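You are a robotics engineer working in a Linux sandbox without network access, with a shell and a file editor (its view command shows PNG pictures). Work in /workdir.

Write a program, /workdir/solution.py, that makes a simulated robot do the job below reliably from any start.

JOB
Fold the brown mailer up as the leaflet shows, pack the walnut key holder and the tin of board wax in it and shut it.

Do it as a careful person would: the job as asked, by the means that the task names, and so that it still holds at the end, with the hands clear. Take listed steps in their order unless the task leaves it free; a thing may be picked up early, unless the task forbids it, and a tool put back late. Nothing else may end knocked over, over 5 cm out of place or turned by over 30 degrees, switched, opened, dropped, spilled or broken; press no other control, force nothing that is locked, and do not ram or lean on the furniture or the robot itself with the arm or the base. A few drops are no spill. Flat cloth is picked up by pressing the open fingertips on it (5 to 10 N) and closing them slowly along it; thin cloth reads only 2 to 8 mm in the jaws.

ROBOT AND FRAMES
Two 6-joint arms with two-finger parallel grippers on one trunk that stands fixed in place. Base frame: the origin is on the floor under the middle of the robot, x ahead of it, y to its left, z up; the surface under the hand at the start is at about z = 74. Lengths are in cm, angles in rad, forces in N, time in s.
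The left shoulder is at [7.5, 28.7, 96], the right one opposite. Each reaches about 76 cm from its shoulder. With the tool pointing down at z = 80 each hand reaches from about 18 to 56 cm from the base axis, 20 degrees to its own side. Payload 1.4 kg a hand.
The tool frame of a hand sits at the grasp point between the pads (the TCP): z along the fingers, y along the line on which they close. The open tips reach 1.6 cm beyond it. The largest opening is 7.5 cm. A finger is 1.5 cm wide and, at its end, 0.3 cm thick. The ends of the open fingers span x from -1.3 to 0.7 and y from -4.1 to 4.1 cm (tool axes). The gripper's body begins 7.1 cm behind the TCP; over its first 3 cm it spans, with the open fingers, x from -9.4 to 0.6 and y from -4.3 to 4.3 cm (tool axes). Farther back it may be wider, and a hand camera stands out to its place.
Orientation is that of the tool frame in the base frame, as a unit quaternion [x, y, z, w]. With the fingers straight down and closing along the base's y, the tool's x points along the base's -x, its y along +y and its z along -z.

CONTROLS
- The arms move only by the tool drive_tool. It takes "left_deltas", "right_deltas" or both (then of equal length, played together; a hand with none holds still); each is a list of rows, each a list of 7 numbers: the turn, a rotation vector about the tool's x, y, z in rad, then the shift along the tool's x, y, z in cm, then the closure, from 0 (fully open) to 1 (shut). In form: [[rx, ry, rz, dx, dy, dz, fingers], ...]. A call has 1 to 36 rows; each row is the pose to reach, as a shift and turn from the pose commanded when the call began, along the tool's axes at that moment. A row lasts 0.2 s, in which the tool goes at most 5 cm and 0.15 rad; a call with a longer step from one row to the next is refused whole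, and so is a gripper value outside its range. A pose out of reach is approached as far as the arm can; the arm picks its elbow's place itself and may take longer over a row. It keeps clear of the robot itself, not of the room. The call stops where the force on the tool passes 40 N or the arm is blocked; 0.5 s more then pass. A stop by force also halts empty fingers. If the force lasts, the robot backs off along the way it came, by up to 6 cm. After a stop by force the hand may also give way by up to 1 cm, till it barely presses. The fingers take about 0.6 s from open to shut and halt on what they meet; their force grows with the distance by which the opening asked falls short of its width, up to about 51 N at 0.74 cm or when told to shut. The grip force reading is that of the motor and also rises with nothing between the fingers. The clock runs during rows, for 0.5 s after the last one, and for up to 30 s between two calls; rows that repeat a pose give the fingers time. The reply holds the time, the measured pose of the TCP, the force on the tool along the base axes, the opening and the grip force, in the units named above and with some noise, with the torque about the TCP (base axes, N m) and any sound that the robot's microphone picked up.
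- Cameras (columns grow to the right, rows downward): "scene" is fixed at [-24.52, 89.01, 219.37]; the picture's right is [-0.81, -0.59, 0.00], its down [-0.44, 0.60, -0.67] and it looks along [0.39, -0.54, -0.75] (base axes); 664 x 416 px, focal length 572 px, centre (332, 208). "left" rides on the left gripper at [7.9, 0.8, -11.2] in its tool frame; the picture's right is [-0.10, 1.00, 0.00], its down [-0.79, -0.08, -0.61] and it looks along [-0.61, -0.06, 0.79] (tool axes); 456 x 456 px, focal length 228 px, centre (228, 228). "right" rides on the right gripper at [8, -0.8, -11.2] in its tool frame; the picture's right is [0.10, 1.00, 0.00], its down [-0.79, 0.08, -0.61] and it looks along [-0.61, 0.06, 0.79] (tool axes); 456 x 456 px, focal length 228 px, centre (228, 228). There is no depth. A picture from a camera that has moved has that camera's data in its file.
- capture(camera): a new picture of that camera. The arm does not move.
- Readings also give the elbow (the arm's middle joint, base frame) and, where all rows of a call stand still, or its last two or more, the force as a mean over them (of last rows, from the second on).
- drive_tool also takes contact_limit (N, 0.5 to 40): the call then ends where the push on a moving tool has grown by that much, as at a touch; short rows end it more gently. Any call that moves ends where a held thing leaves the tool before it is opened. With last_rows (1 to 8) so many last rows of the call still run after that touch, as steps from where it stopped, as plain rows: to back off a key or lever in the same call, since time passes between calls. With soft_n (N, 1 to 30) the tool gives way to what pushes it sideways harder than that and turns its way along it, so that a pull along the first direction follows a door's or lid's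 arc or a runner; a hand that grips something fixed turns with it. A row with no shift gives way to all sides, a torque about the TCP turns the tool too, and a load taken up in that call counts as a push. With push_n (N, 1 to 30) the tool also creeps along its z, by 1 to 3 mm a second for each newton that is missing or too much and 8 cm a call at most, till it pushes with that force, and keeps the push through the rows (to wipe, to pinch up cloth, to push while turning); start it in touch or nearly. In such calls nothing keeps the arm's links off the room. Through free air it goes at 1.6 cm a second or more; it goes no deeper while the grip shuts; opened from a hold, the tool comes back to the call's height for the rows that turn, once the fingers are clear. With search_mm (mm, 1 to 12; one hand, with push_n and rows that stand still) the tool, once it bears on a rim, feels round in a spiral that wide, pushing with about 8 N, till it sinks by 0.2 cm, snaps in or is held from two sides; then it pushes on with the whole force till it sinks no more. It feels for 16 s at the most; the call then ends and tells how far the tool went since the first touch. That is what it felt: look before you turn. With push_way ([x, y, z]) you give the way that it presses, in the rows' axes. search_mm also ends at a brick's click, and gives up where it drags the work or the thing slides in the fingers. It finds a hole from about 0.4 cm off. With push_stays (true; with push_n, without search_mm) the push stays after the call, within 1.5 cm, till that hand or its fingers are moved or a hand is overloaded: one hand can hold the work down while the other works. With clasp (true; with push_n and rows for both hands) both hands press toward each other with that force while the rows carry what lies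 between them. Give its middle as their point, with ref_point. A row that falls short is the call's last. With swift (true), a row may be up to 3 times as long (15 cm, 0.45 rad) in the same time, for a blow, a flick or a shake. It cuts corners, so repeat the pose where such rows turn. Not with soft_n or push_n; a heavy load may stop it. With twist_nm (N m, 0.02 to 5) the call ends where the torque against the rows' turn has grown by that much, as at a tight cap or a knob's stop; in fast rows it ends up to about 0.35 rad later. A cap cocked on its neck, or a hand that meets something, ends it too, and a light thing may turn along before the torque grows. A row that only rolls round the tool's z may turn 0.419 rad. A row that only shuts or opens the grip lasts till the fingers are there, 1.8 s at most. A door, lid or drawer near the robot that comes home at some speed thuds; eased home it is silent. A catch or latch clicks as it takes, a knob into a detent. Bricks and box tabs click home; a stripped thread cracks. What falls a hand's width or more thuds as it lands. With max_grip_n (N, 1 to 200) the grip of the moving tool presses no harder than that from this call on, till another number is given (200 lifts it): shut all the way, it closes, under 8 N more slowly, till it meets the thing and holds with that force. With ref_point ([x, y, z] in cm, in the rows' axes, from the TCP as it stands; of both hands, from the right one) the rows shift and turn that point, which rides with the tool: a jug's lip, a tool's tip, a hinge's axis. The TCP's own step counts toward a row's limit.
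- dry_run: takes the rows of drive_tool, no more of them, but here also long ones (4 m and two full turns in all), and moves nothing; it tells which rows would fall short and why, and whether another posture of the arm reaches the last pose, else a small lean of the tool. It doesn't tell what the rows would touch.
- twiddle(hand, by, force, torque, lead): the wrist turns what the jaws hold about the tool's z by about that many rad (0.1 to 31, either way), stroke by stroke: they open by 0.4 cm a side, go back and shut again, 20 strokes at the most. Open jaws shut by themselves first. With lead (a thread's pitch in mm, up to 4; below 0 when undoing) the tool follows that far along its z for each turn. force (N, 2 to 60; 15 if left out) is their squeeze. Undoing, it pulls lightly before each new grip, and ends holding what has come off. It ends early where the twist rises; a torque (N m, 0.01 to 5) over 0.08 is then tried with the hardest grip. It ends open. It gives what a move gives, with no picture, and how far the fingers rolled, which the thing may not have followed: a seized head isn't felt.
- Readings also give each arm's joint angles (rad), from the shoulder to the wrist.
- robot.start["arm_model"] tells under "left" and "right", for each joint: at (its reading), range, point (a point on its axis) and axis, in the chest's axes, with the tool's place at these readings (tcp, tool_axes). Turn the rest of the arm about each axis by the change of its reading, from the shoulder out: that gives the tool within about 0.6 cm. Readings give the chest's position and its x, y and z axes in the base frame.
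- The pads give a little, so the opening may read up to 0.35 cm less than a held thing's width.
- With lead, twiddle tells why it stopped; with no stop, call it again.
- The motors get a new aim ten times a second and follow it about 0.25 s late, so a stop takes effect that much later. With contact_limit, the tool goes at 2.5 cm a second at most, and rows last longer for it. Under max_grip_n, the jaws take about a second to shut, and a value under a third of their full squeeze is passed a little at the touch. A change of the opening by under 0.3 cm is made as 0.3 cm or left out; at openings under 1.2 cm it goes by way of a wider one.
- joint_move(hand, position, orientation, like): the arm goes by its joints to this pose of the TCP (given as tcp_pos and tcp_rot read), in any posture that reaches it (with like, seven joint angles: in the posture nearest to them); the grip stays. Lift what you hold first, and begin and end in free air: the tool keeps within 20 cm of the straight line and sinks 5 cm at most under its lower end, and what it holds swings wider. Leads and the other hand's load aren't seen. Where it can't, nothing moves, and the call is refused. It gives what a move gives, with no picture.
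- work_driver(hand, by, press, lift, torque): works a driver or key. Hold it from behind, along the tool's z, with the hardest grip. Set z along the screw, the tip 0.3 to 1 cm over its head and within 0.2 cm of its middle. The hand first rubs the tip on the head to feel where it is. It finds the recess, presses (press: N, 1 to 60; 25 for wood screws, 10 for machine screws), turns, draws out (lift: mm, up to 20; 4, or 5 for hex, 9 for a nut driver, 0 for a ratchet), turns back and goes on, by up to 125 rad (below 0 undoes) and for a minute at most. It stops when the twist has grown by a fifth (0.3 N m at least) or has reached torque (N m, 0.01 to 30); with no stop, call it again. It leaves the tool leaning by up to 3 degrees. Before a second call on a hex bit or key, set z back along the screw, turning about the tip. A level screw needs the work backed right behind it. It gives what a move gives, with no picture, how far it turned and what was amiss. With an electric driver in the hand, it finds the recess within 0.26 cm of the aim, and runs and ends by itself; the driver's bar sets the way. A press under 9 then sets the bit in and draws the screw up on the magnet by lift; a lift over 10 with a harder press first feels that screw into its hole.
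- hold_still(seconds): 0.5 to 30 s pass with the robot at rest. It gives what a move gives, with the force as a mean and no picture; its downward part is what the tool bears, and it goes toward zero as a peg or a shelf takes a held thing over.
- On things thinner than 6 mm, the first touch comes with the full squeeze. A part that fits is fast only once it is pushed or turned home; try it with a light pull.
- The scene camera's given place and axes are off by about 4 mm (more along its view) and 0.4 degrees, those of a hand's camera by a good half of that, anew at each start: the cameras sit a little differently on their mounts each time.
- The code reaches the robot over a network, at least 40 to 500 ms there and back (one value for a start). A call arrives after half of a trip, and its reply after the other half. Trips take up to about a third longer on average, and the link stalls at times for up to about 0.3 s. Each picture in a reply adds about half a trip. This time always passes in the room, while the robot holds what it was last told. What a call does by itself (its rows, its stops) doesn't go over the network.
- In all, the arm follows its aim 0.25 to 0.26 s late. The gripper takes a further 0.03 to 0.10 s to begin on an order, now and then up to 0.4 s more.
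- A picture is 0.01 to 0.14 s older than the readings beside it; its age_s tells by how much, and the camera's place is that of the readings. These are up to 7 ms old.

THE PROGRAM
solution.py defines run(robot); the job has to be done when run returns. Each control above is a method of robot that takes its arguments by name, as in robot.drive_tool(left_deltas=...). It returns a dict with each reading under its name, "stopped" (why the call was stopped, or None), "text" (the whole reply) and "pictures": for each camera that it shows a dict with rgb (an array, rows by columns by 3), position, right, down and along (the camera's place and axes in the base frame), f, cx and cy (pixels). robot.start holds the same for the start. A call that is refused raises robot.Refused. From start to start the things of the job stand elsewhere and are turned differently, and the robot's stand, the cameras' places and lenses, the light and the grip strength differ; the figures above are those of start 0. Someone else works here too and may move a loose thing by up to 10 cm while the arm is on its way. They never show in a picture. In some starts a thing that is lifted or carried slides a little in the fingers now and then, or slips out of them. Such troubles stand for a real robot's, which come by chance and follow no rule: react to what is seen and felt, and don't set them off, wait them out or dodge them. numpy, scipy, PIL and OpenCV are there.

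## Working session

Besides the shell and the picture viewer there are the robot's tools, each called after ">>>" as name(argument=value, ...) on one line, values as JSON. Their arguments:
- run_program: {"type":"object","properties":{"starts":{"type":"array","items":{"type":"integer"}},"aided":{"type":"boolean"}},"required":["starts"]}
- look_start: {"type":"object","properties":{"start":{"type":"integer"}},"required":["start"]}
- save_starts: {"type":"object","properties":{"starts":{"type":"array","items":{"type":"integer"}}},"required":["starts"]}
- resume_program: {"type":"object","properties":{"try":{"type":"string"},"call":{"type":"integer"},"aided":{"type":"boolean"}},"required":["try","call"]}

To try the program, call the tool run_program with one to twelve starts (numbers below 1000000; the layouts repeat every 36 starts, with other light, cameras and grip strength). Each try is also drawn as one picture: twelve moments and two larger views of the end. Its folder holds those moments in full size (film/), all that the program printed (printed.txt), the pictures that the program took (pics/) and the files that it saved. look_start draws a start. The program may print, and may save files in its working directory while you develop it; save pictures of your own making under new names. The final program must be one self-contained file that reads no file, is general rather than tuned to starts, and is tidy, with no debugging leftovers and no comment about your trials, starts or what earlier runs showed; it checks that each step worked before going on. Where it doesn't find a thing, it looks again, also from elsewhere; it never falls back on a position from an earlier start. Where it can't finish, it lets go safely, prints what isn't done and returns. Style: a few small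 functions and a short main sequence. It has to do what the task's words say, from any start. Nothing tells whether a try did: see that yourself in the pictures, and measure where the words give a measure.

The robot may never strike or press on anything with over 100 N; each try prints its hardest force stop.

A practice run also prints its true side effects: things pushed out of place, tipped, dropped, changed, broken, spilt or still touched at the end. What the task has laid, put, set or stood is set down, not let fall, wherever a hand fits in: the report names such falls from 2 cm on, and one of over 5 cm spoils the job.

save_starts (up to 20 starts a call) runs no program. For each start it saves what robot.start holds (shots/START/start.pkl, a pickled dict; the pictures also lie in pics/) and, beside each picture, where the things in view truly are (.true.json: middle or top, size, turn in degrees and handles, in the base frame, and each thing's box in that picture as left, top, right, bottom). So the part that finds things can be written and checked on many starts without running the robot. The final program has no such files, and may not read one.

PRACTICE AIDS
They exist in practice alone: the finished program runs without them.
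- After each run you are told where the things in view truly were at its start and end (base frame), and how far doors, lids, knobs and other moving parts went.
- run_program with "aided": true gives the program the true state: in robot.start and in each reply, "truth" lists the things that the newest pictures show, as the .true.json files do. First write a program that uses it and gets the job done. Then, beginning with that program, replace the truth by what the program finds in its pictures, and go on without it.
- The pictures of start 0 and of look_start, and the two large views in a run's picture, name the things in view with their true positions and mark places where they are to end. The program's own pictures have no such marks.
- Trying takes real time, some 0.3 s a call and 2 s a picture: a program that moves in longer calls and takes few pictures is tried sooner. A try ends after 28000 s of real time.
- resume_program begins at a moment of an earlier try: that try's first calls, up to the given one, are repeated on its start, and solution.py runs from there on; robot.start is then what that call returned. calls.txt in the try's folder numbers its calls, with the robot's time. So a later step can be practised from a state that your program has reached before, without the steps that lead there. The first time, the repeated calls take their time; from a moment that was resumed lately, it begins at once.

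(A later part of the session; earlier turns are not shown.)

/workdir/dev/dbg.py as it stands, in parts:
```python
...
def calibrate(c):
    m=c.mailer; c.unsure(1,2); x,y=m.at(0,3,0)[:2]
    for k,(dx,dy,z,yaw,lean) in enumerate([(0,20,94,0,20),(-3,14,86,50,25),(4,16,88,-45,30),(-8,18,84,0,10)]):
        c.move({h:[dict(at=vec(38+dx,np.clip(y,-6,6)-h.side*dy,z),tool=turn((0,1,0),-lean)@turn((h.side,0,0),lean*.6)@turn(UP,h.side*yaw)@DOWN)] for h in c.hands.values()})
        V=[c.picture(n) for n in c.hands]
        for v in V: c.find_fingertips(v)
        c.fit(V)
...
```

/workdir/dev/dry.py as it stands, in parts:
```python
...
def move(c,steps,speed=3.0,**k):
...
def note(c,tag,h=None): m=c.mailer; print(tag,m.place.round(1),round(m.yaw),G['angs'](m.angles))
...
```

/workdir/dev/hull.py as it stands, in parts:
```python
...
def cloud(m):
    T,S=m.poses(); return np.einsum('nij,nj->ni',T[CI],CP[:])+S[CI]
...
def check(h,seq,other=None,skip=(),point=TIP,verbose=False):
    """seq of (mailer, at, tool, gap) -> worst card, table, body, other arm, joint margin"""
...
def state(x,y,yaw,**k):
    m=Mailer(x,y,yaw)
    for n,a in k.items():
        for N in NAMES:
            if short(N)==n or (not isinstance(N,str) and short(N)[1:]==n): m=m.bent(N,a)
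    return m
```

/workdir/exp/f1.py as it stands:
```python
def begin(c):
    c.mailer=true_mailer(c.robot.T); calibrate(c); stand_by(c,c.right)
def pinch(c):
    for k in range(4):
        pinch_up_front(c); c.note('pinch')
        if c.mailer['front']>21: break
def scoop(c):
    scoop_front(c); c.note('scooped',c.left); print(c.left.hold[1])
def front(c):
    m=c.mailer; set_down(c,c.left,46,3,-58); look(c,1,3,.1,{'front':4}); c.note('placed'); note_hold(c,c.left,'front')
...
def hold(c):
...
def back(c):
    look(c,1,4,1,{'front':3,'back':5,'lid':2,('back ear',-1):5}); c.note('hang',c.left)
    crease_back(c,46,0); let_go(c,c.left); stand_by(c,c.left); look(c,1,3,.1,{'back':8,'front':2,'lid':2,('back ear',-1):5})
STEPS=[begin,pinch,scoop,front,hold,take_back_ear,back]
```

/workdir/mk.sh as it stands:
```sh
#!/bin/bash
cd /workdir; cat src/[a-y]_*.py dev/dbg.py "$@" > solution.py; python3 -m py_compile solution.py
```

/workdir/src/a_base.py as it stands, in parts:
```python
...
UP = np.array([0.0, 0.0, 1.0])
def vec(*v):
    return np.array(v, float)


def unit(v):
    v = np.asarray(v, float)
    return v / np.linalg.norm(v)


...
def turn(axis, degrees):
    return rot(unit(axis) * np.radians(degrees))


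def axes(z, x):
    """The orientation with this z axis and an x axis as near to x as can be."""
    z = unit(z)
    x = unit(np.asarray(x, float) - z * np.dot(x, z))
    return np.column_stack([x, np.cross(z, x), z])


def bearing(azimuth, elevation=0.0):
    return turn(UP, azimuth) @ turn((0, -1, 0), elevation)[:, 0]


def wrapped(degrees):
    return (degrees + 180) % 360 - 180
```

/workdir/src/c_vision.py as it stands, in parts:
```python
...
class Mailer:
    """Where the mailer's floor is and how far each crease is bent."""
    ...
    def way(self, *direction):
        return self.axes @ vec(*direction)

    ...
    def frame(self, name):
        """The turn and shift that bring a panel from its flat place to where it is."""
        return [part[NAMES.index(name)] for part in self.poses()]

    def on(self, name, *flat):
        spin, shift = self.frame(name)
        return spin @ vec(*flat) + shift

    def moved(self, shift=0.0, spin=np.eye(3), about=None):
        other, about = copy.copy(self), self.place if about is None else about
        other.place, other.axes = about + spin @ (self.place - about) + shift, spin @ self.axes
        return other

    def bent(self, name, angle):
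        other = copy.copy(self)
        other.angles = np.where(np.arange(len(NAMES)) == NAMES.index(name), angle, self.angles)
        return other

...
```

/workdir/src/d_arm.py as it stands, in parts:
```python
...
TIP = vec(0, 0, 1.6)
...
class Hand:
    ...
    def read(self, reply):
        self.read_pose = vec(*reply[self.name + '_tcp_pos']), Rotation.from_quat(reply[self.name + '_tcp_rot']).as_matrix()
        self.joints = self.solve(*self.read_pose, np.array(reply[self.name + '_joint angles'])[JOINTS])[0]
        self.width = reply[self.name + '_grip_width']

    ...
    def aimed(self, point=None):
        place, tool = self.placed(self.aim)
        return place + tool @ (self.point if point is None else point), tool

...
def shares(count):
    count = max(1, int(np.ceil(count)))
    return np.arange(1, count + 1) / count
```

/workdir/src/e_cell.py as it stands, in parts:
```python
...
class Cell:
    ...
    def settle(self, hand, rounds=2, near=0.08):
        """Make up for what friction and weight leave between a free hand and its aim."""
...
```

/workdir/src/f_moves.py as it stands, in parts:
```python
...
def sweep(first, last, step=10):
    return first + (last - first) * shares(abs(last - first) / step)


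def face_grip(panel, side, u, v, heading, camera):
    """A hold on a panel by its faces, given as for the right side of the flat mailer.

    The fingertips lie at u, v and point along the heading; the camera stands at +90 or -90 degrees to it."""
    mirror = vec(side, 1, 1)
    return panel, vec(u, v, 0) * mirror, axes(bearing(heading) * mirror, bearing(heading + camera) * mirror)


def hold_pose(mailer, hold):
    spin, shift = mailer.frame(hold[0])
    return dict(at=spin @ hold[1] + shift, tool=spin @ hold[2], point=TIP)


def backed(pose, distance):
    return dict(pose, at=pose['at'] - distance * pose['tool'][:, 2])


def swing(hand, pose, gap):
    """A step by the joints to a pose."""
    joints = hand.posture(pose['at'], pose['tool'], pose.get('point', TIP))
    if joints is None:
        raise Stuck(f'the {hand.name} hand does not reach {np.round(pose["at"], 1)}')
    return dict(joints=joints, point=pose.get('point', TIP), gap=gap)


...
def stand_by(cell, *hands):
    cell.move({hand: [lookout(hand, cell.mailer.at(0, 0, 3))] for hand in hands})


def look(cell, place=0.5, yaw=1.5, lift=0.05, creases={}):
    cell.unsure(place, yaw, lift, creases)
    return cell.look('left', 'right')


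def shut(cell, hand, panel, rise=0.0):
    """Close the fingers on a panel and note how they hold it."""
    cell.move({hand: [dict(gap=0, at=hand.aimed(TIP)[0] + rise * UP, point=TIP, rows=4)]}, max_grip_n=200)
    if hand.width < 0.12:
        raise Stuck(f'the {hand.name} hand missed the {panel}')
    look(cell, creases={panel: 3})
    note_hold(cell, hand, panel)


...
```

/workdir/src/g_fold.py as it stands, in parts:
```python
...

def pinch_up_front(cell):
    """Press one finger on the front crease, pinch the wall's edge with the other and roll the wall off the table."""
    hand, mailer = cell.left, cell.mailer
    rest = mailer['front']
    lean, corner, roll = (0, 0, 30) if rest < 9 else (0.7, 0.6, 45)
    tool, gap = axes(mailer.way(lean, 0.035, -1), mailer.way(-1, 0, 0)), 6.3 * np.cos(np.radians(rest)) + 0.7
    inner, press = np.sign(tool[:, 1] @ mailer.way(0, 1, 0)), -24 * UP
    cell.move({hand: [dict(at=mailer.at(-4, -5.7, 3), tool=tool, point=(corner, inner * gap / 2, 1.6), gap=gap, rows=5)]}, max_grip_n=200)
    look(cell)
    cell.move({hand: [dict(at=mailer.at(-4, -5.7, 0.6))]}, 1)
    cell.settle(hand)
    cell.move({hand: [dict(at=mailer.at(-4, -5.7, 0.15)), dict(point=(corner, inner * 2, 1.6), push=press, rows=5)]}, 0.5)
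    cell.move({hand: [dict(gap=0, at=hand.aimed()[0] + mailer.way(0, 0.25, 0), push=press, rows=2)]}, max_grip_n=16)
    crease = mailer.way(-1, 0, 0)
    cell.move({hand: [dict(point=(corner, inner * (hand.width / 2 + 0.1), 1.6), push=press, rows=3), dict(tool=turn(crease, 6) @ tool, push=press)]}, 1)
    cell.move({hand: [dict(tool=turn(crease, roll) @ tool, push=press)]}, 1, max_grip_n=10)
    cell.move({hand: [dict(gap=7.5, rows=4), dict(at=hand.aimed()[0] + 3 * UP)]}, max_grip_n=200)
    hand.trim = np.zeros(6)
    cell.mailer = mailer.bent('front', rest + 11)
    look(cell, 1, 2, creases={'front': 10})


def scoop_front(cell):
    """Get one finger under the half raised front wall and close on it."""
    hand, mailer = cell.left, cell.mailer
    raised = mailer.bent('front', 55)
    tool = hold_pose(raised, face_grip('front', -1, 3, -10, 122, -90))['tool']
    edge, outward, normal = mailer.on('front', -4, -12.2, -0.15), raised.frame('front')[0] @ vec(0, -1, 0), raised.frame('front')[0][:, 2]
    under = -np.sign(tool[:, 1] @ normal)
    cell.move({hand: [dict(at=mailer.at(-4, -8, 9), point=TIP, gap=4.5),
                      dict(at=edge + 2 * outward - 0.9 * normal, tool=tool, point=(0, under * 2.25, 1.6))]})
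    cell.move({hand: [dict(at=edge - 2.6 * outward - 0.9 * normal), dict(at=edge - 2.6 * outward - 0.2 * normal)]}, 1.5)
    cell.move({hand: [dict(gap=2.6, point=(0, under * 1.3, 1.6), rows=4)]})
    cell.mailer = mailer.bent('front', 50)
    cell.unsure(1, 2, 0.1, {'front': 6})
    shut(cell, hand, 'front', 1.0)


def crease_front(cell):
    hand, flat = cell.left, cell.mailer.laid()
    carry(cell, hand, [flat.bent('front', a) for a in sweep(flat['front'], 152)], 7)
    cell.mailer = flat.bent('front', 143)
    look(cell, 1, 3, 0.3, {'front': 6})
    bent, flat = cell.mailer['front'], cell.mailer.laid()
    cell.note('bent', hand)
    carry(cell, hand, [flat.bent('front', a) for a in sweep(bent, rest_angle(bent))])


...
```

View /workdir/view/a.png

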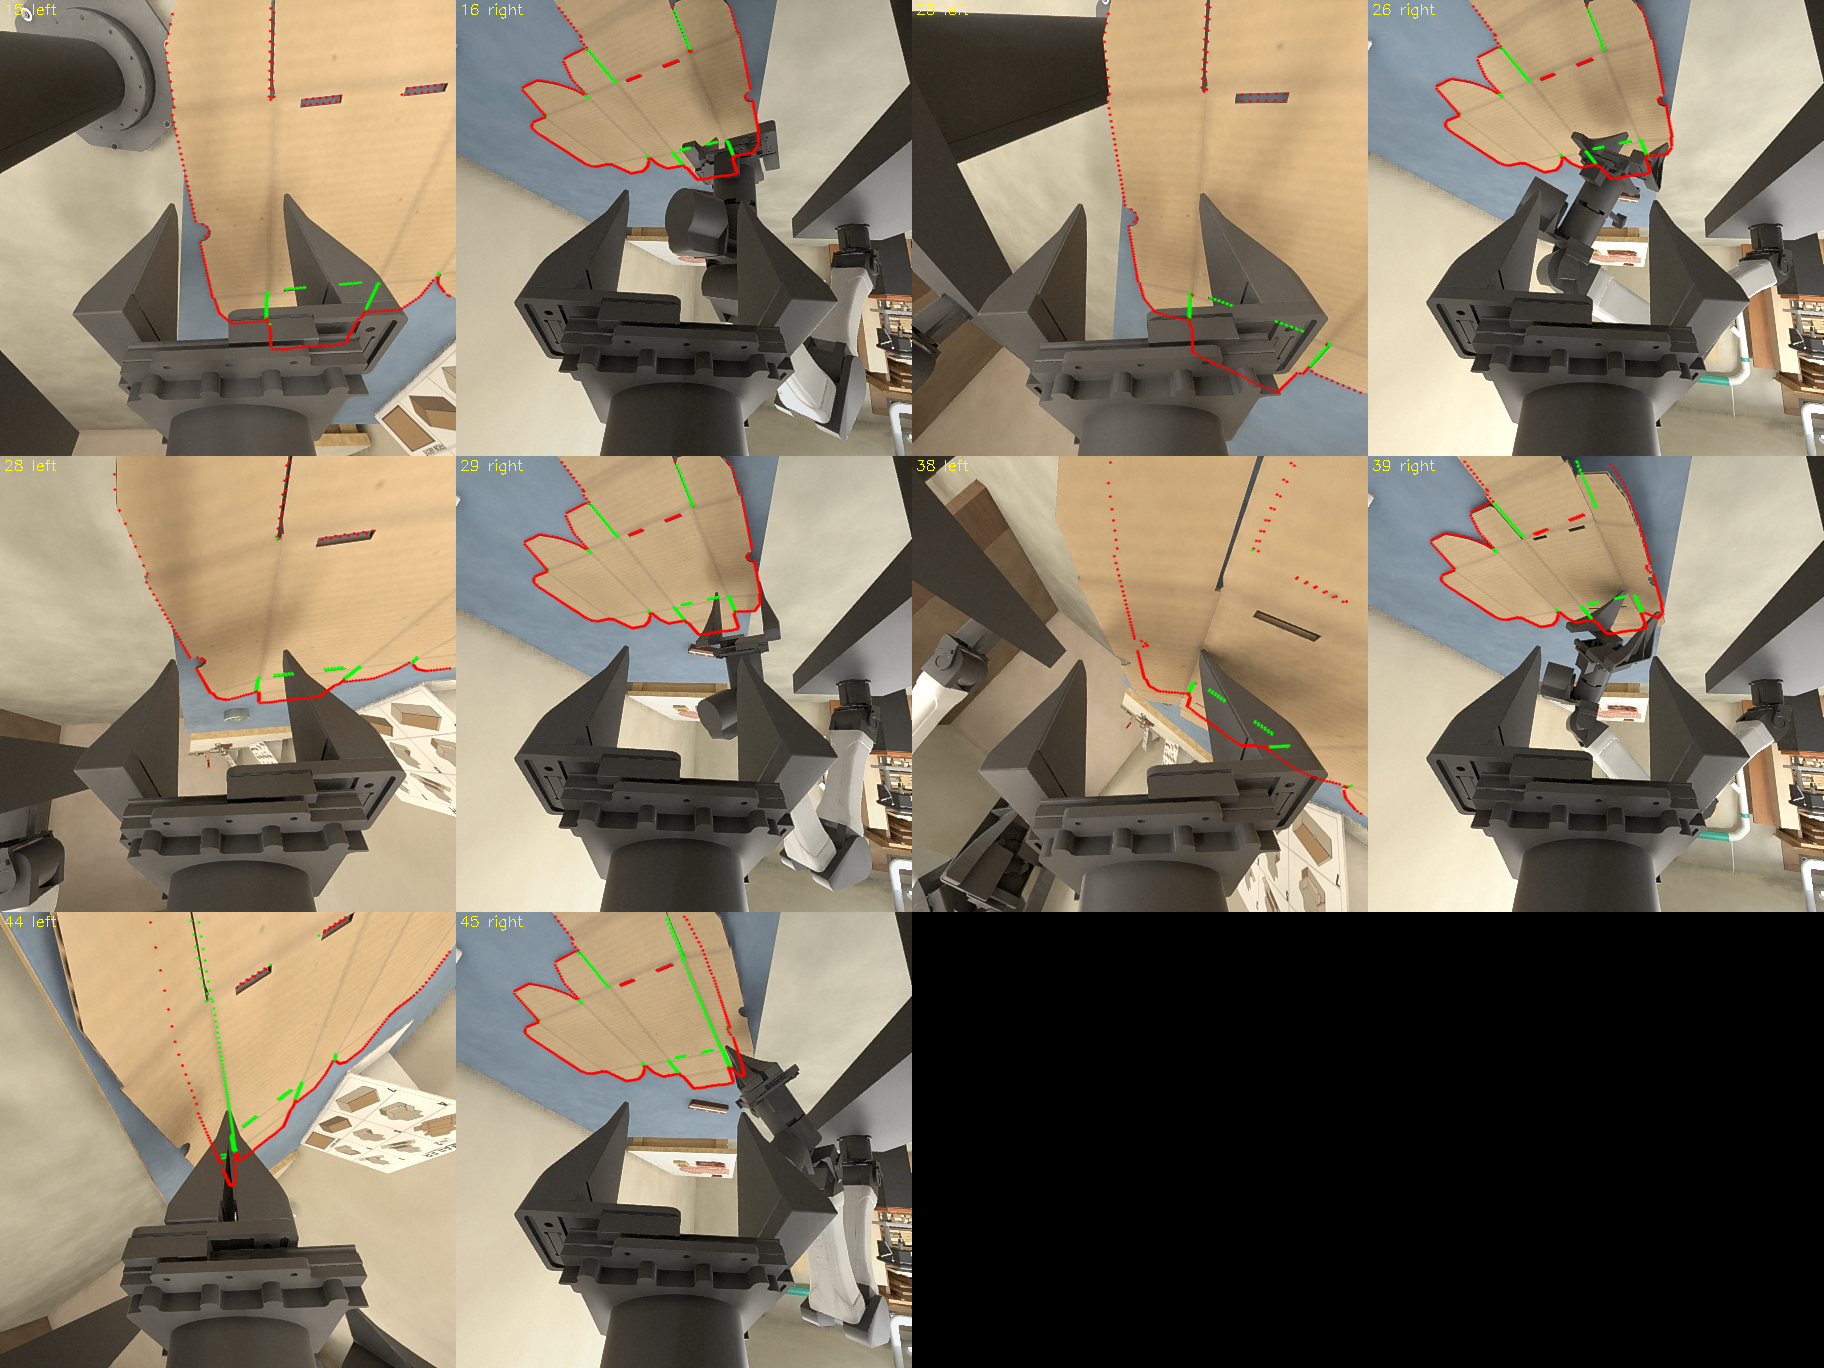

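```bash
cd /workdir && python3 - <<'E'
s=open('src/g_fold.py').read()
a=s.index('def pinch_up_front'); b=s.index('def crease_front')
s=s[:a]+'''def pinch_up_front(cell):
    """Press one finger on the front crease, pinch the wall's edge with the other and roll the wall off the table."""
    hand, mailer = cell.left, cell.mailer
    tool, crease = axes(mailer.way(0, 0.035, -1), mailer.way(-1, 0, 0)), mailer.way(-1, 0, 0)
    inner, press = np.sign(tool[:, 1] @ mailer.way(0, 1, 0)), -24 * UP
    cell.move({hand: [dict(at=mailer.at(-4, -5.7, 3), tool=tool, point=(0, inner * 3.5, 1.6), gap=7, rows=5)]}, max_grip_n=200)
    look(cell)
    cell.move({hand: [dict(at=mailer.at(-4, -5.7, 0.6))]}, 1)
    cell.settle(hand)
    cell.move({hand: [dict(at=mailer.at(-4, -5.7, 0.15)), dict(point=(0, inner * 2, 1.6), push=press, rows=5)]}, 0.5)
    cell.move({hand: [dict(gap=0, at=hand.aimed()[0] + mailer.way(0, 0.25, 0), push=press, rows=2)]}, max_grip_n=16)
    cell.move({hand: [dict(point=(0, inner * (hand.width / 2 + 0.1), 1.6), push=press, rows=3), dict(tool=turn(crease, 6) @ tool, push=press)]}, 1)
    cell.move({hand: [dict(tool=turn(crease, 32) @ tool, push=press)]}, 1, max_grip_n=10)
    cell.move({hand: [dict(gap=7.5, rows=4), dict(at=hand.aimed()[0] + mailer.way(0, -3, 5))]}, max_grip_n=200)
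    hand.trim = np.zeros(6)
    cell.mailer = mailer.bent('front', 10)
    look(cell, 0.7, 2, creases={'front': 6})


def pin(cell, hand, u, v, force=22):
    """Press both open fingertips on the floor, the hand leaning to its own side."""
    mailer = cell.mailer
    pose = dict(at=mailer.at(u, v, 0.15), tool=axes(mailer.way(-0.6 * hand.side, 0, -1), mailer.way(hand.side, 0, 0)), point=(0.6, 0, 1.6))
    cell.move({hand: [swing(hand, backed(pose, 9), 6.5), backed(pose, 1.5)]})
    cell.move({hand: [pose, dict(push=-force * UP, rows=5)]}, 0.7)


def unpin(cell, hand):
    at, tool = hand.aimed()
    cell.move({hand: [dict(rows=4), dict(at=at - 9 * tool[:, 2])]})


def scoop_front(cell):
    """Slide one finger under the edge of the front wall, raise the wall on it and close on it."""
    hand, mailer = cell.left, cell.mailer

    def tool(angle):
        return hold_pose(mailer.bent('front', angle), face_grip('front', -1, 0, 0, 122, -90))['tool']

    def under(angle, depth):
        """The lower finger lies this deep under the wall's edge."""
        wall, tilt = mailer.bent('front', angle), max(angle, 45)
        lift = wall.frame('front')[0][:, 2] * (11 + 0.35 * angle) / 6
        return dict(at=wall.on('front', -3.5, -12.2, -0.15) + depth * turn(mailer.way(-1, 0, 0), tilt) @ mailer.way(0, 1, 0), tool=tool(tilt), push=lift)

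    lower = -np.sign(tool(45)[2, 1])
    cell.move({hand: [dict(at=mailer.at(-3.5, -14, 1.5), tool=tool(45), point=(0.6, lower * 2, 1.6), gap=4)]})
    look(cell, creases={'front': 2})
    rest = mailer['front']
    depth = (6.3 * np.sin(np.radians(rest)) - 0.2) / np.sin(np.radians(45))
    start = under(rest, depth)['at']
    cell.move({hand: [dict(at=start + mailer.way(0, -1.5, 0.15))]}, 1)
    cell.settle(hand)
    cell.move({hand: [dict(at=start + mailer.way(0, -1.5, 0), push=-2 * UP), dict(at=start, push=mailer.way(0, 3, -2))]}, 0.5)
    cell.note('under', hand)
    cell.move({hand: [under(a, np.interp(a, (rest, 55), (depth + 0.7, 2.9))) for a in sweep(rest, 55, 5)]}, 0.7)
    cell.mailer = mailer.bent('front', 52)
    look(cell, creases={'front': 8})
    cell.note('raised', hand)
    cell.move({hand: [dict(gap=0, point=(0.6, lower * 0.15, 1.6), push=hand.push, rows=5)]})
    shut(cell, hand, 'front')


'''+s[b:]
open('src/g_fold.py','w').write(s)
s=open('src/f_moves.py').read()
s=s.replace("def shut(cell, hand, panel, rise=0.0):","def shut(cell, hand, panel):").replace("dict(gap=0, at=hand.aimed(TIP)[0] + rise * UP, point=TIP, rows=4)","dict(gap=0, point=TIP, rows=4)")
open('src/f_moves.py','w').write(s)
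s=open('exp/f1.py').read()
s=s.replace("c.mailer['front']>21","c.mailer['front']>8").replace("    scoop_front(c); c.note('scooped',c.left); print(c.left.hold[1])","    pin(c,c.right,3.5,0); scoop_front(c); c.note('scooped',c.left); print(c.left.hold[1]); unpin(c,c.right); stand_by(c,c.right)")
open('exp/f1.py','w').write(s)
E
./mk.sh exp/f1.py && python3 dev/dry.py 9 | head -14
```

```text
== begin [44.8  1.3 74.2] -76 
pinch [44.8  1.3 74.2] -76 front=10
== pinch [44.8  1.3 74.2] -76 front=10
   !! arms -3.5  scoop:871 pin:719
   !! arms -3.8  scoop:871 pin:720
   !! arms -3.7 , l body -1.0  scoop:871 scoop_front:742
   !! l body -1.2  scoop:871 scoop_front:747
   !! l body -1.2  scoop:871 scoop_front:749
under [44.8  1.3 74.2] -76 front=10
   !! l card -0.4 tip:front scoop:871 scoop_front:751
raised [44.8  1.3 74.2] -76 front=52
scooped [44.8  1.3 74.2] -76 front=52
[-3.   -9.51  0.  ]
== scoop [44.8  1.3 74.2] -76 front=52
```

```bash
cd /workdir && cat > dev/s1.py <<'E'
exec(open('/workdir/dev/ld.py').read()); exec(open('/workdir/dev/hull.py').read())
Y=range(-150,-50,15); print(list(Y))
for x,y in ((42,12),(42,20),(46,12),(46,20),(50,8),(50,14),(50,20)):
    o=[]
    for yaw in Y:
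        m=state(x,y,yaw); P=cloud(m); st=np.maximum(47-P[:,0],P[:,1]+10).min()
        t=axes(m.way(0,.035,-1),m.way(-1,0,0))
        A=check(HL,[(m,m.at(-4,-9,z),turn(m.way(-1,0,0),r)@t,7) for z,r in((3,0),(0,0),(1.5,32))])
        tool=lambda a:hold_pose(m.bent('front',a),face_grip('front',-1,0,0,122,-90))['tool']
        B=check(HL,[(m,m.at(-3.5,-12,1.5),tool(45),4),(m,m.at(-3.5,-8,3),tool(55),4)])
        C=check(HR,[(m,m.at(3.5,0,z),axes(m.way(-.6,0,-1),m.way(1,0,0)),6.5) for z in(6,0)])
        o.append('%2.0f|%4.1f %4.1f/%3.0f %4.1f '%(st,A['joint'],B['joint'],min(B['body'],20),C['joint']))
    print(x,'%2d'%y,' '.join(o))
E
time python3 dev/s1.py
```

```text
[-150, -135, -120, -105, -90, -75, -60]
42 12 -6|-1.0 -1.0/ 20  1.1  -4| 0.1 -1.0/ 20  1.2  -1| 0.3 -1.0/ 20  1.2   3| 0.3 -1.0/  6  1.1  -0| 0.3 -1.0/  5  0.9  -0| 0.4  0.1/ -2  0.7  -0| 0.5  0.4/ -2  0.3 
42 20  1|-1.0 -1.0/ 20  0.9   4|-1.0 -1.0/ 20  1.0   7| 0.2 -1.0/ 20  1.0   7| 0.4 -1.0/ 20  0.9   7| 0.4 -1.0/  5  0.7   7| 0.4 -1.0/  4 -1.0   8| 0.5  0.1/ -2 -1.0 
46 12 -7|-1.0 -1.0/ 20  1.1  -4| 0.0 -1.0/ 20  1.1  -1| 0.1 -1.0/ 20  1.1   1| 0.1  0.1/  3  1.0  -1| 0.2  0.1/  1  0.8  -1| 0.3  0.2/  0  0.4  -0| 0.4  0.4/  0 -1.0 
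46 20  1|-1.0 -1.0/ 20  0.6   4|-1.0 -1.0/ 20  0.7   7| 0.1 -1.0/ 20  0.7   7| 0.2 -1.0/ 10  0.5   7| 0.3  0.0/  2 -1.0   7| 0.3 -1.0/  6 -1.0   8| 0.4  0.2/  0 -1.0 
50  8 -11|-1.0 -1.0/ 20  1.1  -8|-1.0 -1.0/ 20  1.1  -5|-1.0 -1.0/ 16  1.1  -3|-1.0  0.3/  5  0.9  -5|-1.0  0.3/  2  0.7  -5|-1.0  0.4/  2 -1.0  -4| 0.1  0.7/  3 -1.0 
50 14 -5|-1.0 -1.0/ 20  0.9  -2|-1.0 -1.0/ 20  0.9   1| 0.0 -1.0/ 20  0.9   1|-1.0  0.3/  6  0.7   1| 0.0  0.2/  2 -1.0   1| 0.1  0.2/  1 -1.0   2| 0.2  0.5/  3 -1.0 
50 20  1|-1.0 -1.0/ 20 -1.0   4|-1.0 -1.0/ 20 -1.0   7| 0.1 -1.0/ 20 -1.0   7| 0.1 -1.0/ 14 -1.0   7| 0.1  0.2/  3 -1.0   7| 0.1  0.1/  1 -1.0   8| 0.2  0.3/  2 -1.0 
real	0m2.357s
user	0m2.430s
sys	0m0.121s
```

```bash
cd /workdir && cat > dev/s1.py <<'E'
exec(open('/workdir/dev/ld.py').read()); exec(open('/workdir/dev/hull.py').read())
Y=range(-105,-30,15); print(list(Y))
for el,hd in ((58,122),(58,108)):
 for x,y in ((42,6),(42,12),(42,18),(46,6),(46,12),(46,18)):
    o=[]
    for yaw in Y:
        m=state(x,y,yaw); P=cloud(m); st=np.maximum(47-P[:,0],P[:,1]+10).min()
        t=axes(m.way(0,.035,-1),m.way(-1,0,0))
        A=check(HL,[(m,m.at(-4,-9,z),turn(m.way(-1,0,0),r)@t,7) for z,r in((3,0),(0,0),(1.5,32))])
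        tool=lambda a:hold_pose(m.bent('front',a),face_grip('front',-1,0,0,hd,-90))['tool']
        B=check(HL,[(m,m.at(-3.5,-11.5,1),tool(el),4),(m,m.at(-3.5,-8,3),tool(el),4)])
        d=bearing(-115)
        C=check(HR,[(m,m.at(4,0,z),axes(-.6*d-UP,d),6.5) for z in(6,0)])
        o.append('%2.0f|%4.1f %4.1f/%3.0f %4.1f '%(st,A['joint'],B['joint'],min(B['body'],20),C['joint']))
    print(el,hd,x,'%2d'%y,' '.join(o))
E
time python3 dev/s1.py
```

```text
[-105, -90, -75, -60, -45]
58 122 42  6 -3| 0.2  0.2/  3  1.2  -1| 0.2  0.2/  2  1.2  -5| 0.3  0.4/  1  1.2  -5| 0.5  0.6/  1  1.2  -4| 0.6  0.9/  1  1.1 
58 122 42 12  3| 0.3  0.2/  3  1.2  -0| 0.3  0.1/  2  1.1  -0| 0.4  0.2/  1  1.1  -0| 0.5  0.4/  1  1.1   2| 0.7  0.6/  1  1.0 
58 122 42 18  5| 0.3  0.0/  3  1.0   5| 0.4  0.0/  2  1.0   5| 0.4  0.0/  1  1.0   6| 0.5  0.2/  1  0.9   8| 0.6  0.4/  1  0.8 
58 122 46  6 -3| 0.0  0.4/  7  1.2  -4| 0.1  0.3/  5  1.1  -6| 0.2  0.5/  4  1.1  -6| 0.3  0.7/  4  1.1  -4| 0.5  0.9/  5  1.0 
58 122 46 12  1| 0.1  0.3/  7  1.1  -1| 0.2  0.2/  5  1.0  -1| 0.3  0.3/  4  1.0  -0| 0.4  0.5/  4  1.0   2| 0.5  0.7/  5  0.9 
58 122 46 18  5| 0.2  0.1/  7  0.9   5| 0.2  0.2/  5  0.8   5| 0.3  0.1/  4  0.7   6| 0.4  0.3/  4  0.5   8| 0.5  0.5/  5 -1.0 
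58 108 42  6 -3| 0.2  0.3/  3  1.2  -1| 0.2  0.4/  2  1.2  -5| 0.3  0.6/  2  1.2  -5| 0.5  0.9/  2  1.2  -4| 0.6  0.9/  2  1.1 
58 108 42 12  3| 0.3  0.1/  3  1.2  -0| 0.3  0.2/  2  1.1  -0| 0.4  0.4/  2  1.1  -0| 0.5  0.6/  2  1.1   2| 0.7  0.9/  2  1.0 
58 108 42 18  5| 0.3  0.1/  3  1.0   5| 0.4  0.1/  2  1.0   5| 0.4  0.2/  2  1.0   6| 0.5  0.4/  2  0.9   8| 0.6  0.7/  2  0.8 
58 108 46  6 -3| 0.0  0.4/  7  1.2  -4| 0.1  0.5/  6  1.1  -6| 0.2  0.7/  5  1.1  -6| 0.3  1.0/  6  1.1  -4| 0.5  0.9/  6  1.0 
58 108 46 12  1| 0.1  0.3/  7  1.1  -1| 0.2  0.3/  6  1.0  -1| 0.3  0.5/  5  1.0  -0| 0.4  0.7/  6  1.0   2| 0.5  1.0/  6  0.9 
58 108 46 18  5| 0.2  0.3/  7  0.9   5| 0.2  0.2/  6  0.8   5| 0.3  0.3/  5  0.7   6| 0.4  0.5/  6  0.5   8| 0.5  0.8/  6 -1.0 
real	0m2.151s
user	0m2.155s
sys	0m0.184s
```

```bash
cd /workdir && python3 - <<'E'
s=open('src/g_fold.py').read()
a=s.index('def pinch_up_front')
s=s[:a]+'''def leaning(hand, spot, lean=25):
    """A tool that points down at the spot, leaning toward its shoulder, with the camera on that side."""
    home = unit((hand.pivots[1] - spot) * (1, 1, 0))
    return axes(-UP - np.tan(np.radians(lean)) * home, home)


def slide_blank(cell, goal):
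    """Press both hands on the flat blank and slide it a stroke nearer to the goal."""
    mailer, middle = cell.mailer, vec(0, 5, 0.15)
    shift, spin = goal.at(*middle) - mailer.at(*middle), np.clip(wrapped(goal.yaw - mailer.yaw), -70, 70)
    across, press = bearing(90 - spin / 2), -6 * UP
    spots = {hand: mailer.at(*middle) - 11 * hand.side * across for hand in cell.hands.values()}
    tools = {hand: leaning(hand, spot + shift / 2) for hand, spot in spots.items()}
    cell.move({hand: [swing(hand, dict(at=spot + 8 * UP, tool=tools[hand]), 0), dict(at=spot + 1.5 * UP)] for hand, spot in spots.items()})
    cell.move({hand: [dict(at=spot, rows=3), dict(push=press, rows=2)] for hand, spot in spots.items()})
    states = [mailer.moved(shift * min(2 * k, 1), turn(UP, spin * k ** 2), mailer.at(*middle)) for k in shares(12)]
    cell.move({hand: [dict(at=state.at(*mailer.axes.T @ (spot - mailer.place)), push=press, rows=2) for state in states] for hand, spot in spots.items()}, 5)
    cell.move({hand: [dict(at=hand.pose()[0], rows=2), dict(at=hand.pose()[0] + 8 * UP, gap=7.5)] for hand in spots})
    cell.mailer = states[-1]
    look(cell, 1.5, 5)


'''+s[a:]
s=s.replace("""    pose = dict(at=mailer.at(u, v, 0.15), tool=axes(mailer.way(-0.6 * hand.side, 0, -1), mailer.way(hand.side, 0, 0)), point=(0.6, 0, 1.6))
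    cell.move({hand: [swing(hand, backed(pose, 9), 6.5), backed(pose, 1.5)]})
""","""    pose = dict(at=mailer.at(u, v, 0.15), tool=axes(-UP - 0.6 * bearing(-115 * hand.side), bearing(-115 * hand.side)), point=(0.6, 0, 1.6))
    cell.move({hand: [swing(hand, backed(pose, 9), 6.5), backed(pose, 1.5)]})
""").replace("    mailer = cell.mailer\n    pose = dict(at=mailer.at(u, v","    mailer = cell.mailer\n    pose = dict(at=mailer.at(u, v")
s=s.replace("face_grip('front', -1, 0, 0, 122, -90)","face_grip('front', -1, 0, 0, 118, -90)")
a=s.index("    def under(angle"); b=s.index("def crease_front")
s=s[:a]+'''    def under(angle, depth):
        """The lower finger lies this deep under the wall's edge."""
        wall = mailer.bent('front', angle)
        lift = wall.frame('front')[0] @ vec(0, 4, (11 + 0.35 * angle) / 6)
        return dict(at=wall.on('front', -3.5, -12.2, -0.15) + depth * mailer.bent('front', 58).frame('front')[0][:, 1], push=lift)

    lower = -np.sign(tool[2, 1])
    cell.move({hand: [dict(at=mailer.at(-3.5, -13.5, 1.5), tool=tool, point=(0.6, lower * 2, 1.6), gap=4)]})
    pin(cell, cell.right, 4, 0)
    look(cell, creases={'front': 2})
    rest = mailer['front']
    depth = (6.3 * np.sin(np.radians(rest)) - 0.16) / np.sin(np.radians(58))
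    start = under(rest, depth)['at']
    cell.move({hand: [dict(at=start + mailer.way(0, -1.5, 0.15))]}, 1)
    cell.settle(hand)
    cell.move({hand: [dict(at=start + mailer.way(0, -1.5, 0), push=-2 * UP), dict(at=start, push=mailer.way(0, 3, -2)), dict(push=mailer.way(0, 6, 0))]}, 0.5)
    cell.note('under', hand)
    cell.move({hand: [under(a, np.interp(a, (rest, 40, 58), (depth, depth + 0.3, 2.9))) for a in sweep(rest, 58, 5)]}, 0.7)
    cell.mailer = mailer.bent('front', 55)
    look(cell, creases={'front': 8})
    cell.note('raised', hand)
    cell.move({hand: [dict(gap=0, point=(0.6, lower * 0.15, 1.6), push=hand.push, rows=5)]})
    shut(cell, hand, 'front')


'''+s[b:]
s=s.replace("""
    def tool(angle):
        return hold_pose(mailer.bent('front', angle), face_grip('front', -1, 0, 0, 118, -90))['tool']
""","""    tool = hold_pose(mailer.bent('front', 58), face_grip('front', -1, 0, 0, 118, -90))['tool']
""")
open('src/g_fold.py','w').write(s)
s=open('exp/f1.py').read()
s=s.replace("calibrate(c); stand_by(c,c.right)","calibrate(c)\ndef slide(c):\n    slide_blank(c,Mailer(47,3,-55)); stand_by(c,c.right)").replace("pin(c,c.right,3.5,0); ","").replace("[begin,","[begin,slide,").replace("46,3,-58","46,3,-55")
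open('exp/f1.py','w').write(s)
E
./mk.sh exp/f1.py && python3 dev/dry.py 9 | head -24
```

```text
== begin [44.8  1.3 74.2] -76 
== slide [47.   3.  74.2] -55 
pinch [47.   3.  74.2] -55 front=10
== pinch [47.   3.  74.2] -55 front=10
under [47.   3.  74.2] -55 front=10
raised [47.   3.  74.2] -55 front=55
scooped [47.   3.  74.2] -55 front=55
[-2.98 -9.48  0.  ]
   !! arms -0.4  scoop:894 unpin:747
== scoop [47.   3.  74.2] -55 front=55
placed [46.   3.  74.2] -55 front=55
   !! l table 0.5  front:897 crease_front:782 carry:664
bent [46.   3.  74.2] -55 front=143
== front [45.  -1.  74.2] -58 front=83
== hold [45.  -1.  74.2] -58 front=83
lifted [43.8 -1.7 79.9] -58 front=83
   !! l card 0.6 palm:Lw take_back_ear:796 take:657
ear [43.8 -1.7 79.9] -58 front=83
== take_back_ear [43.8 -1.7 79.9] -58 front=83
hang [43.8 -1.7 79.9] -58 front=83
back [46.  -0.  74.9] -64 front=83 back=50
back [44.5 -1.9 74.9] -76 front=83 back=90
back [42.6 -3.4 74.9] -88 front=83 back=132
   !! l table 0.7  back:902 crease_back:816 carry:664
```

```bash
cd /workdir; ls; wc -l src/*.py dev/*.py exp/*.py; cat exp/f1.py; cat mk.sh
```

```text
__pycache__
dev
exp
mk.sh
pics
runs
shots
solution.py
src
start0
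view
    51 src/a_base.py
    94 src/b_model.py
   157 src/c_vision.py
   166 src/d_arm.py
   116 src/e_cell.py
   106 src/f_moves.py
   128 src/g_fold.py
    13 dev/an1.py
    26 dev/an2.py
    16 dev/an3.py
    24 dev/cfit.py
    34 dev/cfit2.py
    10 dev/coll.py
    66 dev/dbg.py
    37 dev/dry.py
    12 dev/fv.py
    16 dev/geo.py
    19 dev/griprect.py
    50 dev/hull.py
    28 dev/kin.py
    32 dev/ld.py
     4 dev/leaf.py
    65 dev/lib0.py
    53 dev/lib1.py
    10 dev/mont.py
    23 dev/mp.py
    26 dev/rect.py
    21 dev/rmap.py
     4 dev/rs.py
    15 dev/s1.py
     7 dev/s2.py
     8 dev/summ.py
    15 dev/t1.py
    16 dev/t10.py
    28 dev/t2.py
    20 dev/t3.py
    18 dev/t4.py
    10 dev/t5.py
    44 dev/t6.py
    13 dev/t7.py
    14 dev/t8.py
    19 dev/t9.py
    11 dev/top.py
    17 dev/trk.py
    33 exp/e1.py
    25 exp/e2.py
    25 exp/e3.py
    42 exp/e4.py
    36 exp/e5.py
    32 exp/e6.py
    33 exp/e7.py
    42 exp/e8.py
    19 exp/f1.py
  1949 total
def begin(c):
    c.mailer=true_mailer(c.robot.T); calibrate(c)
def slide(c):
    slide_blank(c,Mailer(47,3,-55)); stand_by(c,c.right)
def pinch(c):
    for k in range(4):
        pinch_up_front(c); c.note('pinch')
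        if c.mailer['front']>8: break
def scoop(c):
    scoop_front(c); c.note('scooped',c.left); print(c.left.hold[1]); unpin(c,c.right); stand_by(c,c.right)
def front(c):
    m=c.mailer; set_down(c,c.left,46,3,-55); look(c,1,3,.1,{'front':4}); c.note('placed'); note_hold(c,c.left,'front')
    crease_front(c); set_down(c,c.left,45,-1,-58); let_go(c,c.left); stand_by(c,c.left); look(c,1,3,.1,{'front':5})
def hold(c):
    take(c,c.right,face_grip('front',1,3,-9.5,122,-90))
def back(c):
    look(c,1,4,1,{'front':3,'back':5,'lid':2,('back ear',-1):5}); c.note('hang',c.left)
    crease_back(c,46,0); let_go(c,c.left); stand_by(c,c.left); look(c,1,3,.1,{'back':8,'front':2,'lid':2,('back ear',-1):5})
STEPS=[begin,slide,pinch,scoop,front,hold,take_back_ear,back]
#!/bin/bash
cd /workdir; cat src/[a-y]_*.py dev/dbg.py "$@" > solution.py; python3 -m py_compile solution.py
```

```bash
cd /workdir; cat src/a_base.py src/b_model.py
```

```text
import copy

import cv2
import numpy as np
from scipy.spatial.transform import Rotation

TABLE = 74.0
CARD = 0.3
UP = np.array([0.0, 0.0, 1.0])


def vec(*v):
    return np.array(v, float)


def unit(v):
    v = np.asarray(v, float)
    return v / np.linalg.norm(v)


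def skew(a):
    return np.array([[0, -a[2], a[1]], [a[2], 0, -a[0]], [-a[1], a[0], 0]])


def rot(rotvec):
    return cv2.Rodrigues(np.asarray(rotvec, float))[0]


def rotvec(matrix):
    return Rotation.from_matrix(matrix).as_rotvec()


def turn(axis, degrees):
    return rot(unit(axis) * np.radians(degrees))


def axes(z, x):
    """The orientation with this z axis and an x axis as near to x as can be."""
    z = unit(z)
    x = unit(np.asarray(x, float) - z * np.dot(x, z))
    return np.column_stack([x, np.cross(z, x), z])


def bearing(azimuth, elevation=0.0):
    return turn(UP, azimuth) @ turn((0, -1, 0), elevation)[:, 0]


def wrapped(degrees):
    return (degrees + 180) % 360 - 180


# The mailer, laid flat: u to the right, v toward the lid, from the middle of its floor.
def both_sides(half):
    return half + [(-u, v) for u, v in half[::-1]]


def flat_panels():
    """name: (parent, a point of the crease, the way from the crease into the panel, outline)"""
    notch = [(np.sin(a), -12.2 + np.cos(a)) for a in np.radians([15, 45, 70, 90])]
    panels = {
        'floor': (None, None, None, both_sides([(9.82, -5.9), (9.82, 5.9)])),
        'front': ('floor', (0, -5.9), (0, -1), both_sides(notch + [(9.48, -12.2), (9.48, -5.9)])),
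        'back': ('floor', (0, 5.9), (0, 1), both_sides([(9.48, 5.9), (9.48, 12.19)])),
        'lid': ('back', (0, 12.19), (0, 1), both_sides([(8.68, 12.19), (8.68, 23.64)])),
        'tuck': ('lid', (0, 23.64), (0, 1), both_sides([(8.33, 23.64), (8.33, 27.4), (7.65, 28.7), (6.3, 29.25)])),
    }
    ear = [(9.48, 6.25), (14.6, 6.25), (15.0, 6.65), (15.0, 10.45), (12.5, 11.77), (9.48, 12.0)]
    tabs = [(22.9, -4), (23.15, -4), (23.15, -2), (22.9, -2), (22.9, 2), (23.15, 2), (23.15, 4), (22.9, 4)]
    sided = {
        'front ear': ('front', 9.48, [(u, -v) for u, v in ear]),
        'back ear': ('back', 9.48, ear),
        'outer': ('floor', 9.82, [(9.82, -6.03), (16.13, -6.03), (16.13, 6.03), (9.82, 6.03)]),
        'top': ('outer', 16.13, [(16.13, -5.6), (16.8, -5.6), (16.8, 5.6), (16.13, 5.6)]),
        'inner': ('top', 16.8, [(16.8, -5.6), (22.9, -5.35)] + tabs + [(22.9, 5.35), (16.8, 5.6)]),
        'wing': ('lid', 8.68, [(8.68, 12.35), (10.6, 13.1), (12.6, 14.85), (14.15, 17.2), (14.15, 20.95), (8.68, 22.95)]),
    }
    for side in (1, -1):
        for name, (parent, crease, outline) in sided.items():
            parent = parent if parent in panels else (parent, side)
            panels[name, side] = (parent, (side * crease, 0), (side, 0), [(side * u, v) for u, v in outline])
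    return panels


PANELS = flat_panels()
NAMES = list(PANELS)
SLOTS = [[(s * u, c + v) for u, v in ((8.97, -1.2), (8.97, 1.2), (9.33, 1.2), (9.33, -1.2))] for s in (1, -1) for c in (3, -3)]
GRID, GRID_CORNER = 20, vec(-25, -14)


def panel_map():
    grid = np.full((45 * GRID, 50 * GRID), -1, np.int32)
    for index, outline in [(i, p[3]) for i, p in enumerate(PANELS.values())] + [(-1, s) for s in SLOTS]:
        cv2.fillPoly(grid, [np.int32((outline - GRID_CORNER) * GRID * 16)], index, shift=4)
    return grid


PANEL_MAP = panel_map()


def panel_at(flat):
    cell = np.clip(np.round((flat[..., :2] - GRID_CORNER) * GRID), 0, vec(*PANEL_MAP.shape[::-1]) - 1).astype(int)
    return PANEL_MAP[cell[..., 1], cell[..., 0]]


def edge_samples(step=0.4):
    """Points along all panels' outlines: panel, flat place, outward normal, and whether on a crease."""
    rows = []
    for index, outline in [(i, p[3]) for i, p in enumerate(PANELS.values())] + [(0, s) for s in SLOTS]:
        for a, b in zip(np.array(outline), np.roll(outline, -1, 0)):
            count = int(np.linalg.norm(b - a) / step)
            for k in range(count):
                point, normal = a + (b - a) * (k + 0.5) / count, unit(b - a)[::-1] * (1, -1)
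                if panel_at(point + 0.1 * normal) == index:
                    normal = -normal
                beyond = panel_at(point + 0.1 * normal)
                if beyond < index:
                    rows.append((index, *point, 0, *normal, 0, beyond >= 0))
    rows = np.array(rows)
    return rows[:, 0].astype(int), rows[:, 1:4], rows[:, 4:7], rows[:, 7] > 0


EDGE_PANEL, EDGE_POINT, EDGE_NORMAL, EDGE_CREASE = edge_samples()


def panel_poses(angles):
    """Each panel's turn and shift from flat, in the floor's frame, at these crease angles (degrees)."""
    turns, shifts = [np.eye(3)], [np.zeros(3)]
    for (parent, point, way, _), angle in list(zip(PANELS.values(), angles))[1:]:
        i, point, bend = NAMES.index(parent), vec(*point, 0), turn(np.cross(vec(*way, 0), UP), angle)
        turns.append(turns[i] @ bend)
        shifts.append(shifts[i] + turns[i] @ (point - bend @ point))
    return np.array(turns), np.array(shifts)


def first_hit(poses, eye, rays):
    """The panel that each ray meets first (-1: none), and how many ray lengths away."""
    turns, shifts = poses
    origin = np.einsum('pji,pj->pi', turns, eye - shifts)[:, None]
    way = np.einsum('pji,nj->pni', turns, rays)
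    reach = -origin[..., 2] / np.where(np.abs(way[..., 2]) < 1e-9, 1e-9, way[..., 2])
    hit = (panel_at(origin + way * reach[..., None]) == np.arange(len(turns))[:, None]) & (reach > 0)
    reach = np.where(hit, reach, np.inf)
    return np.where(hit.any(0), reach.argmin(0), -1), reach.min(0)
```

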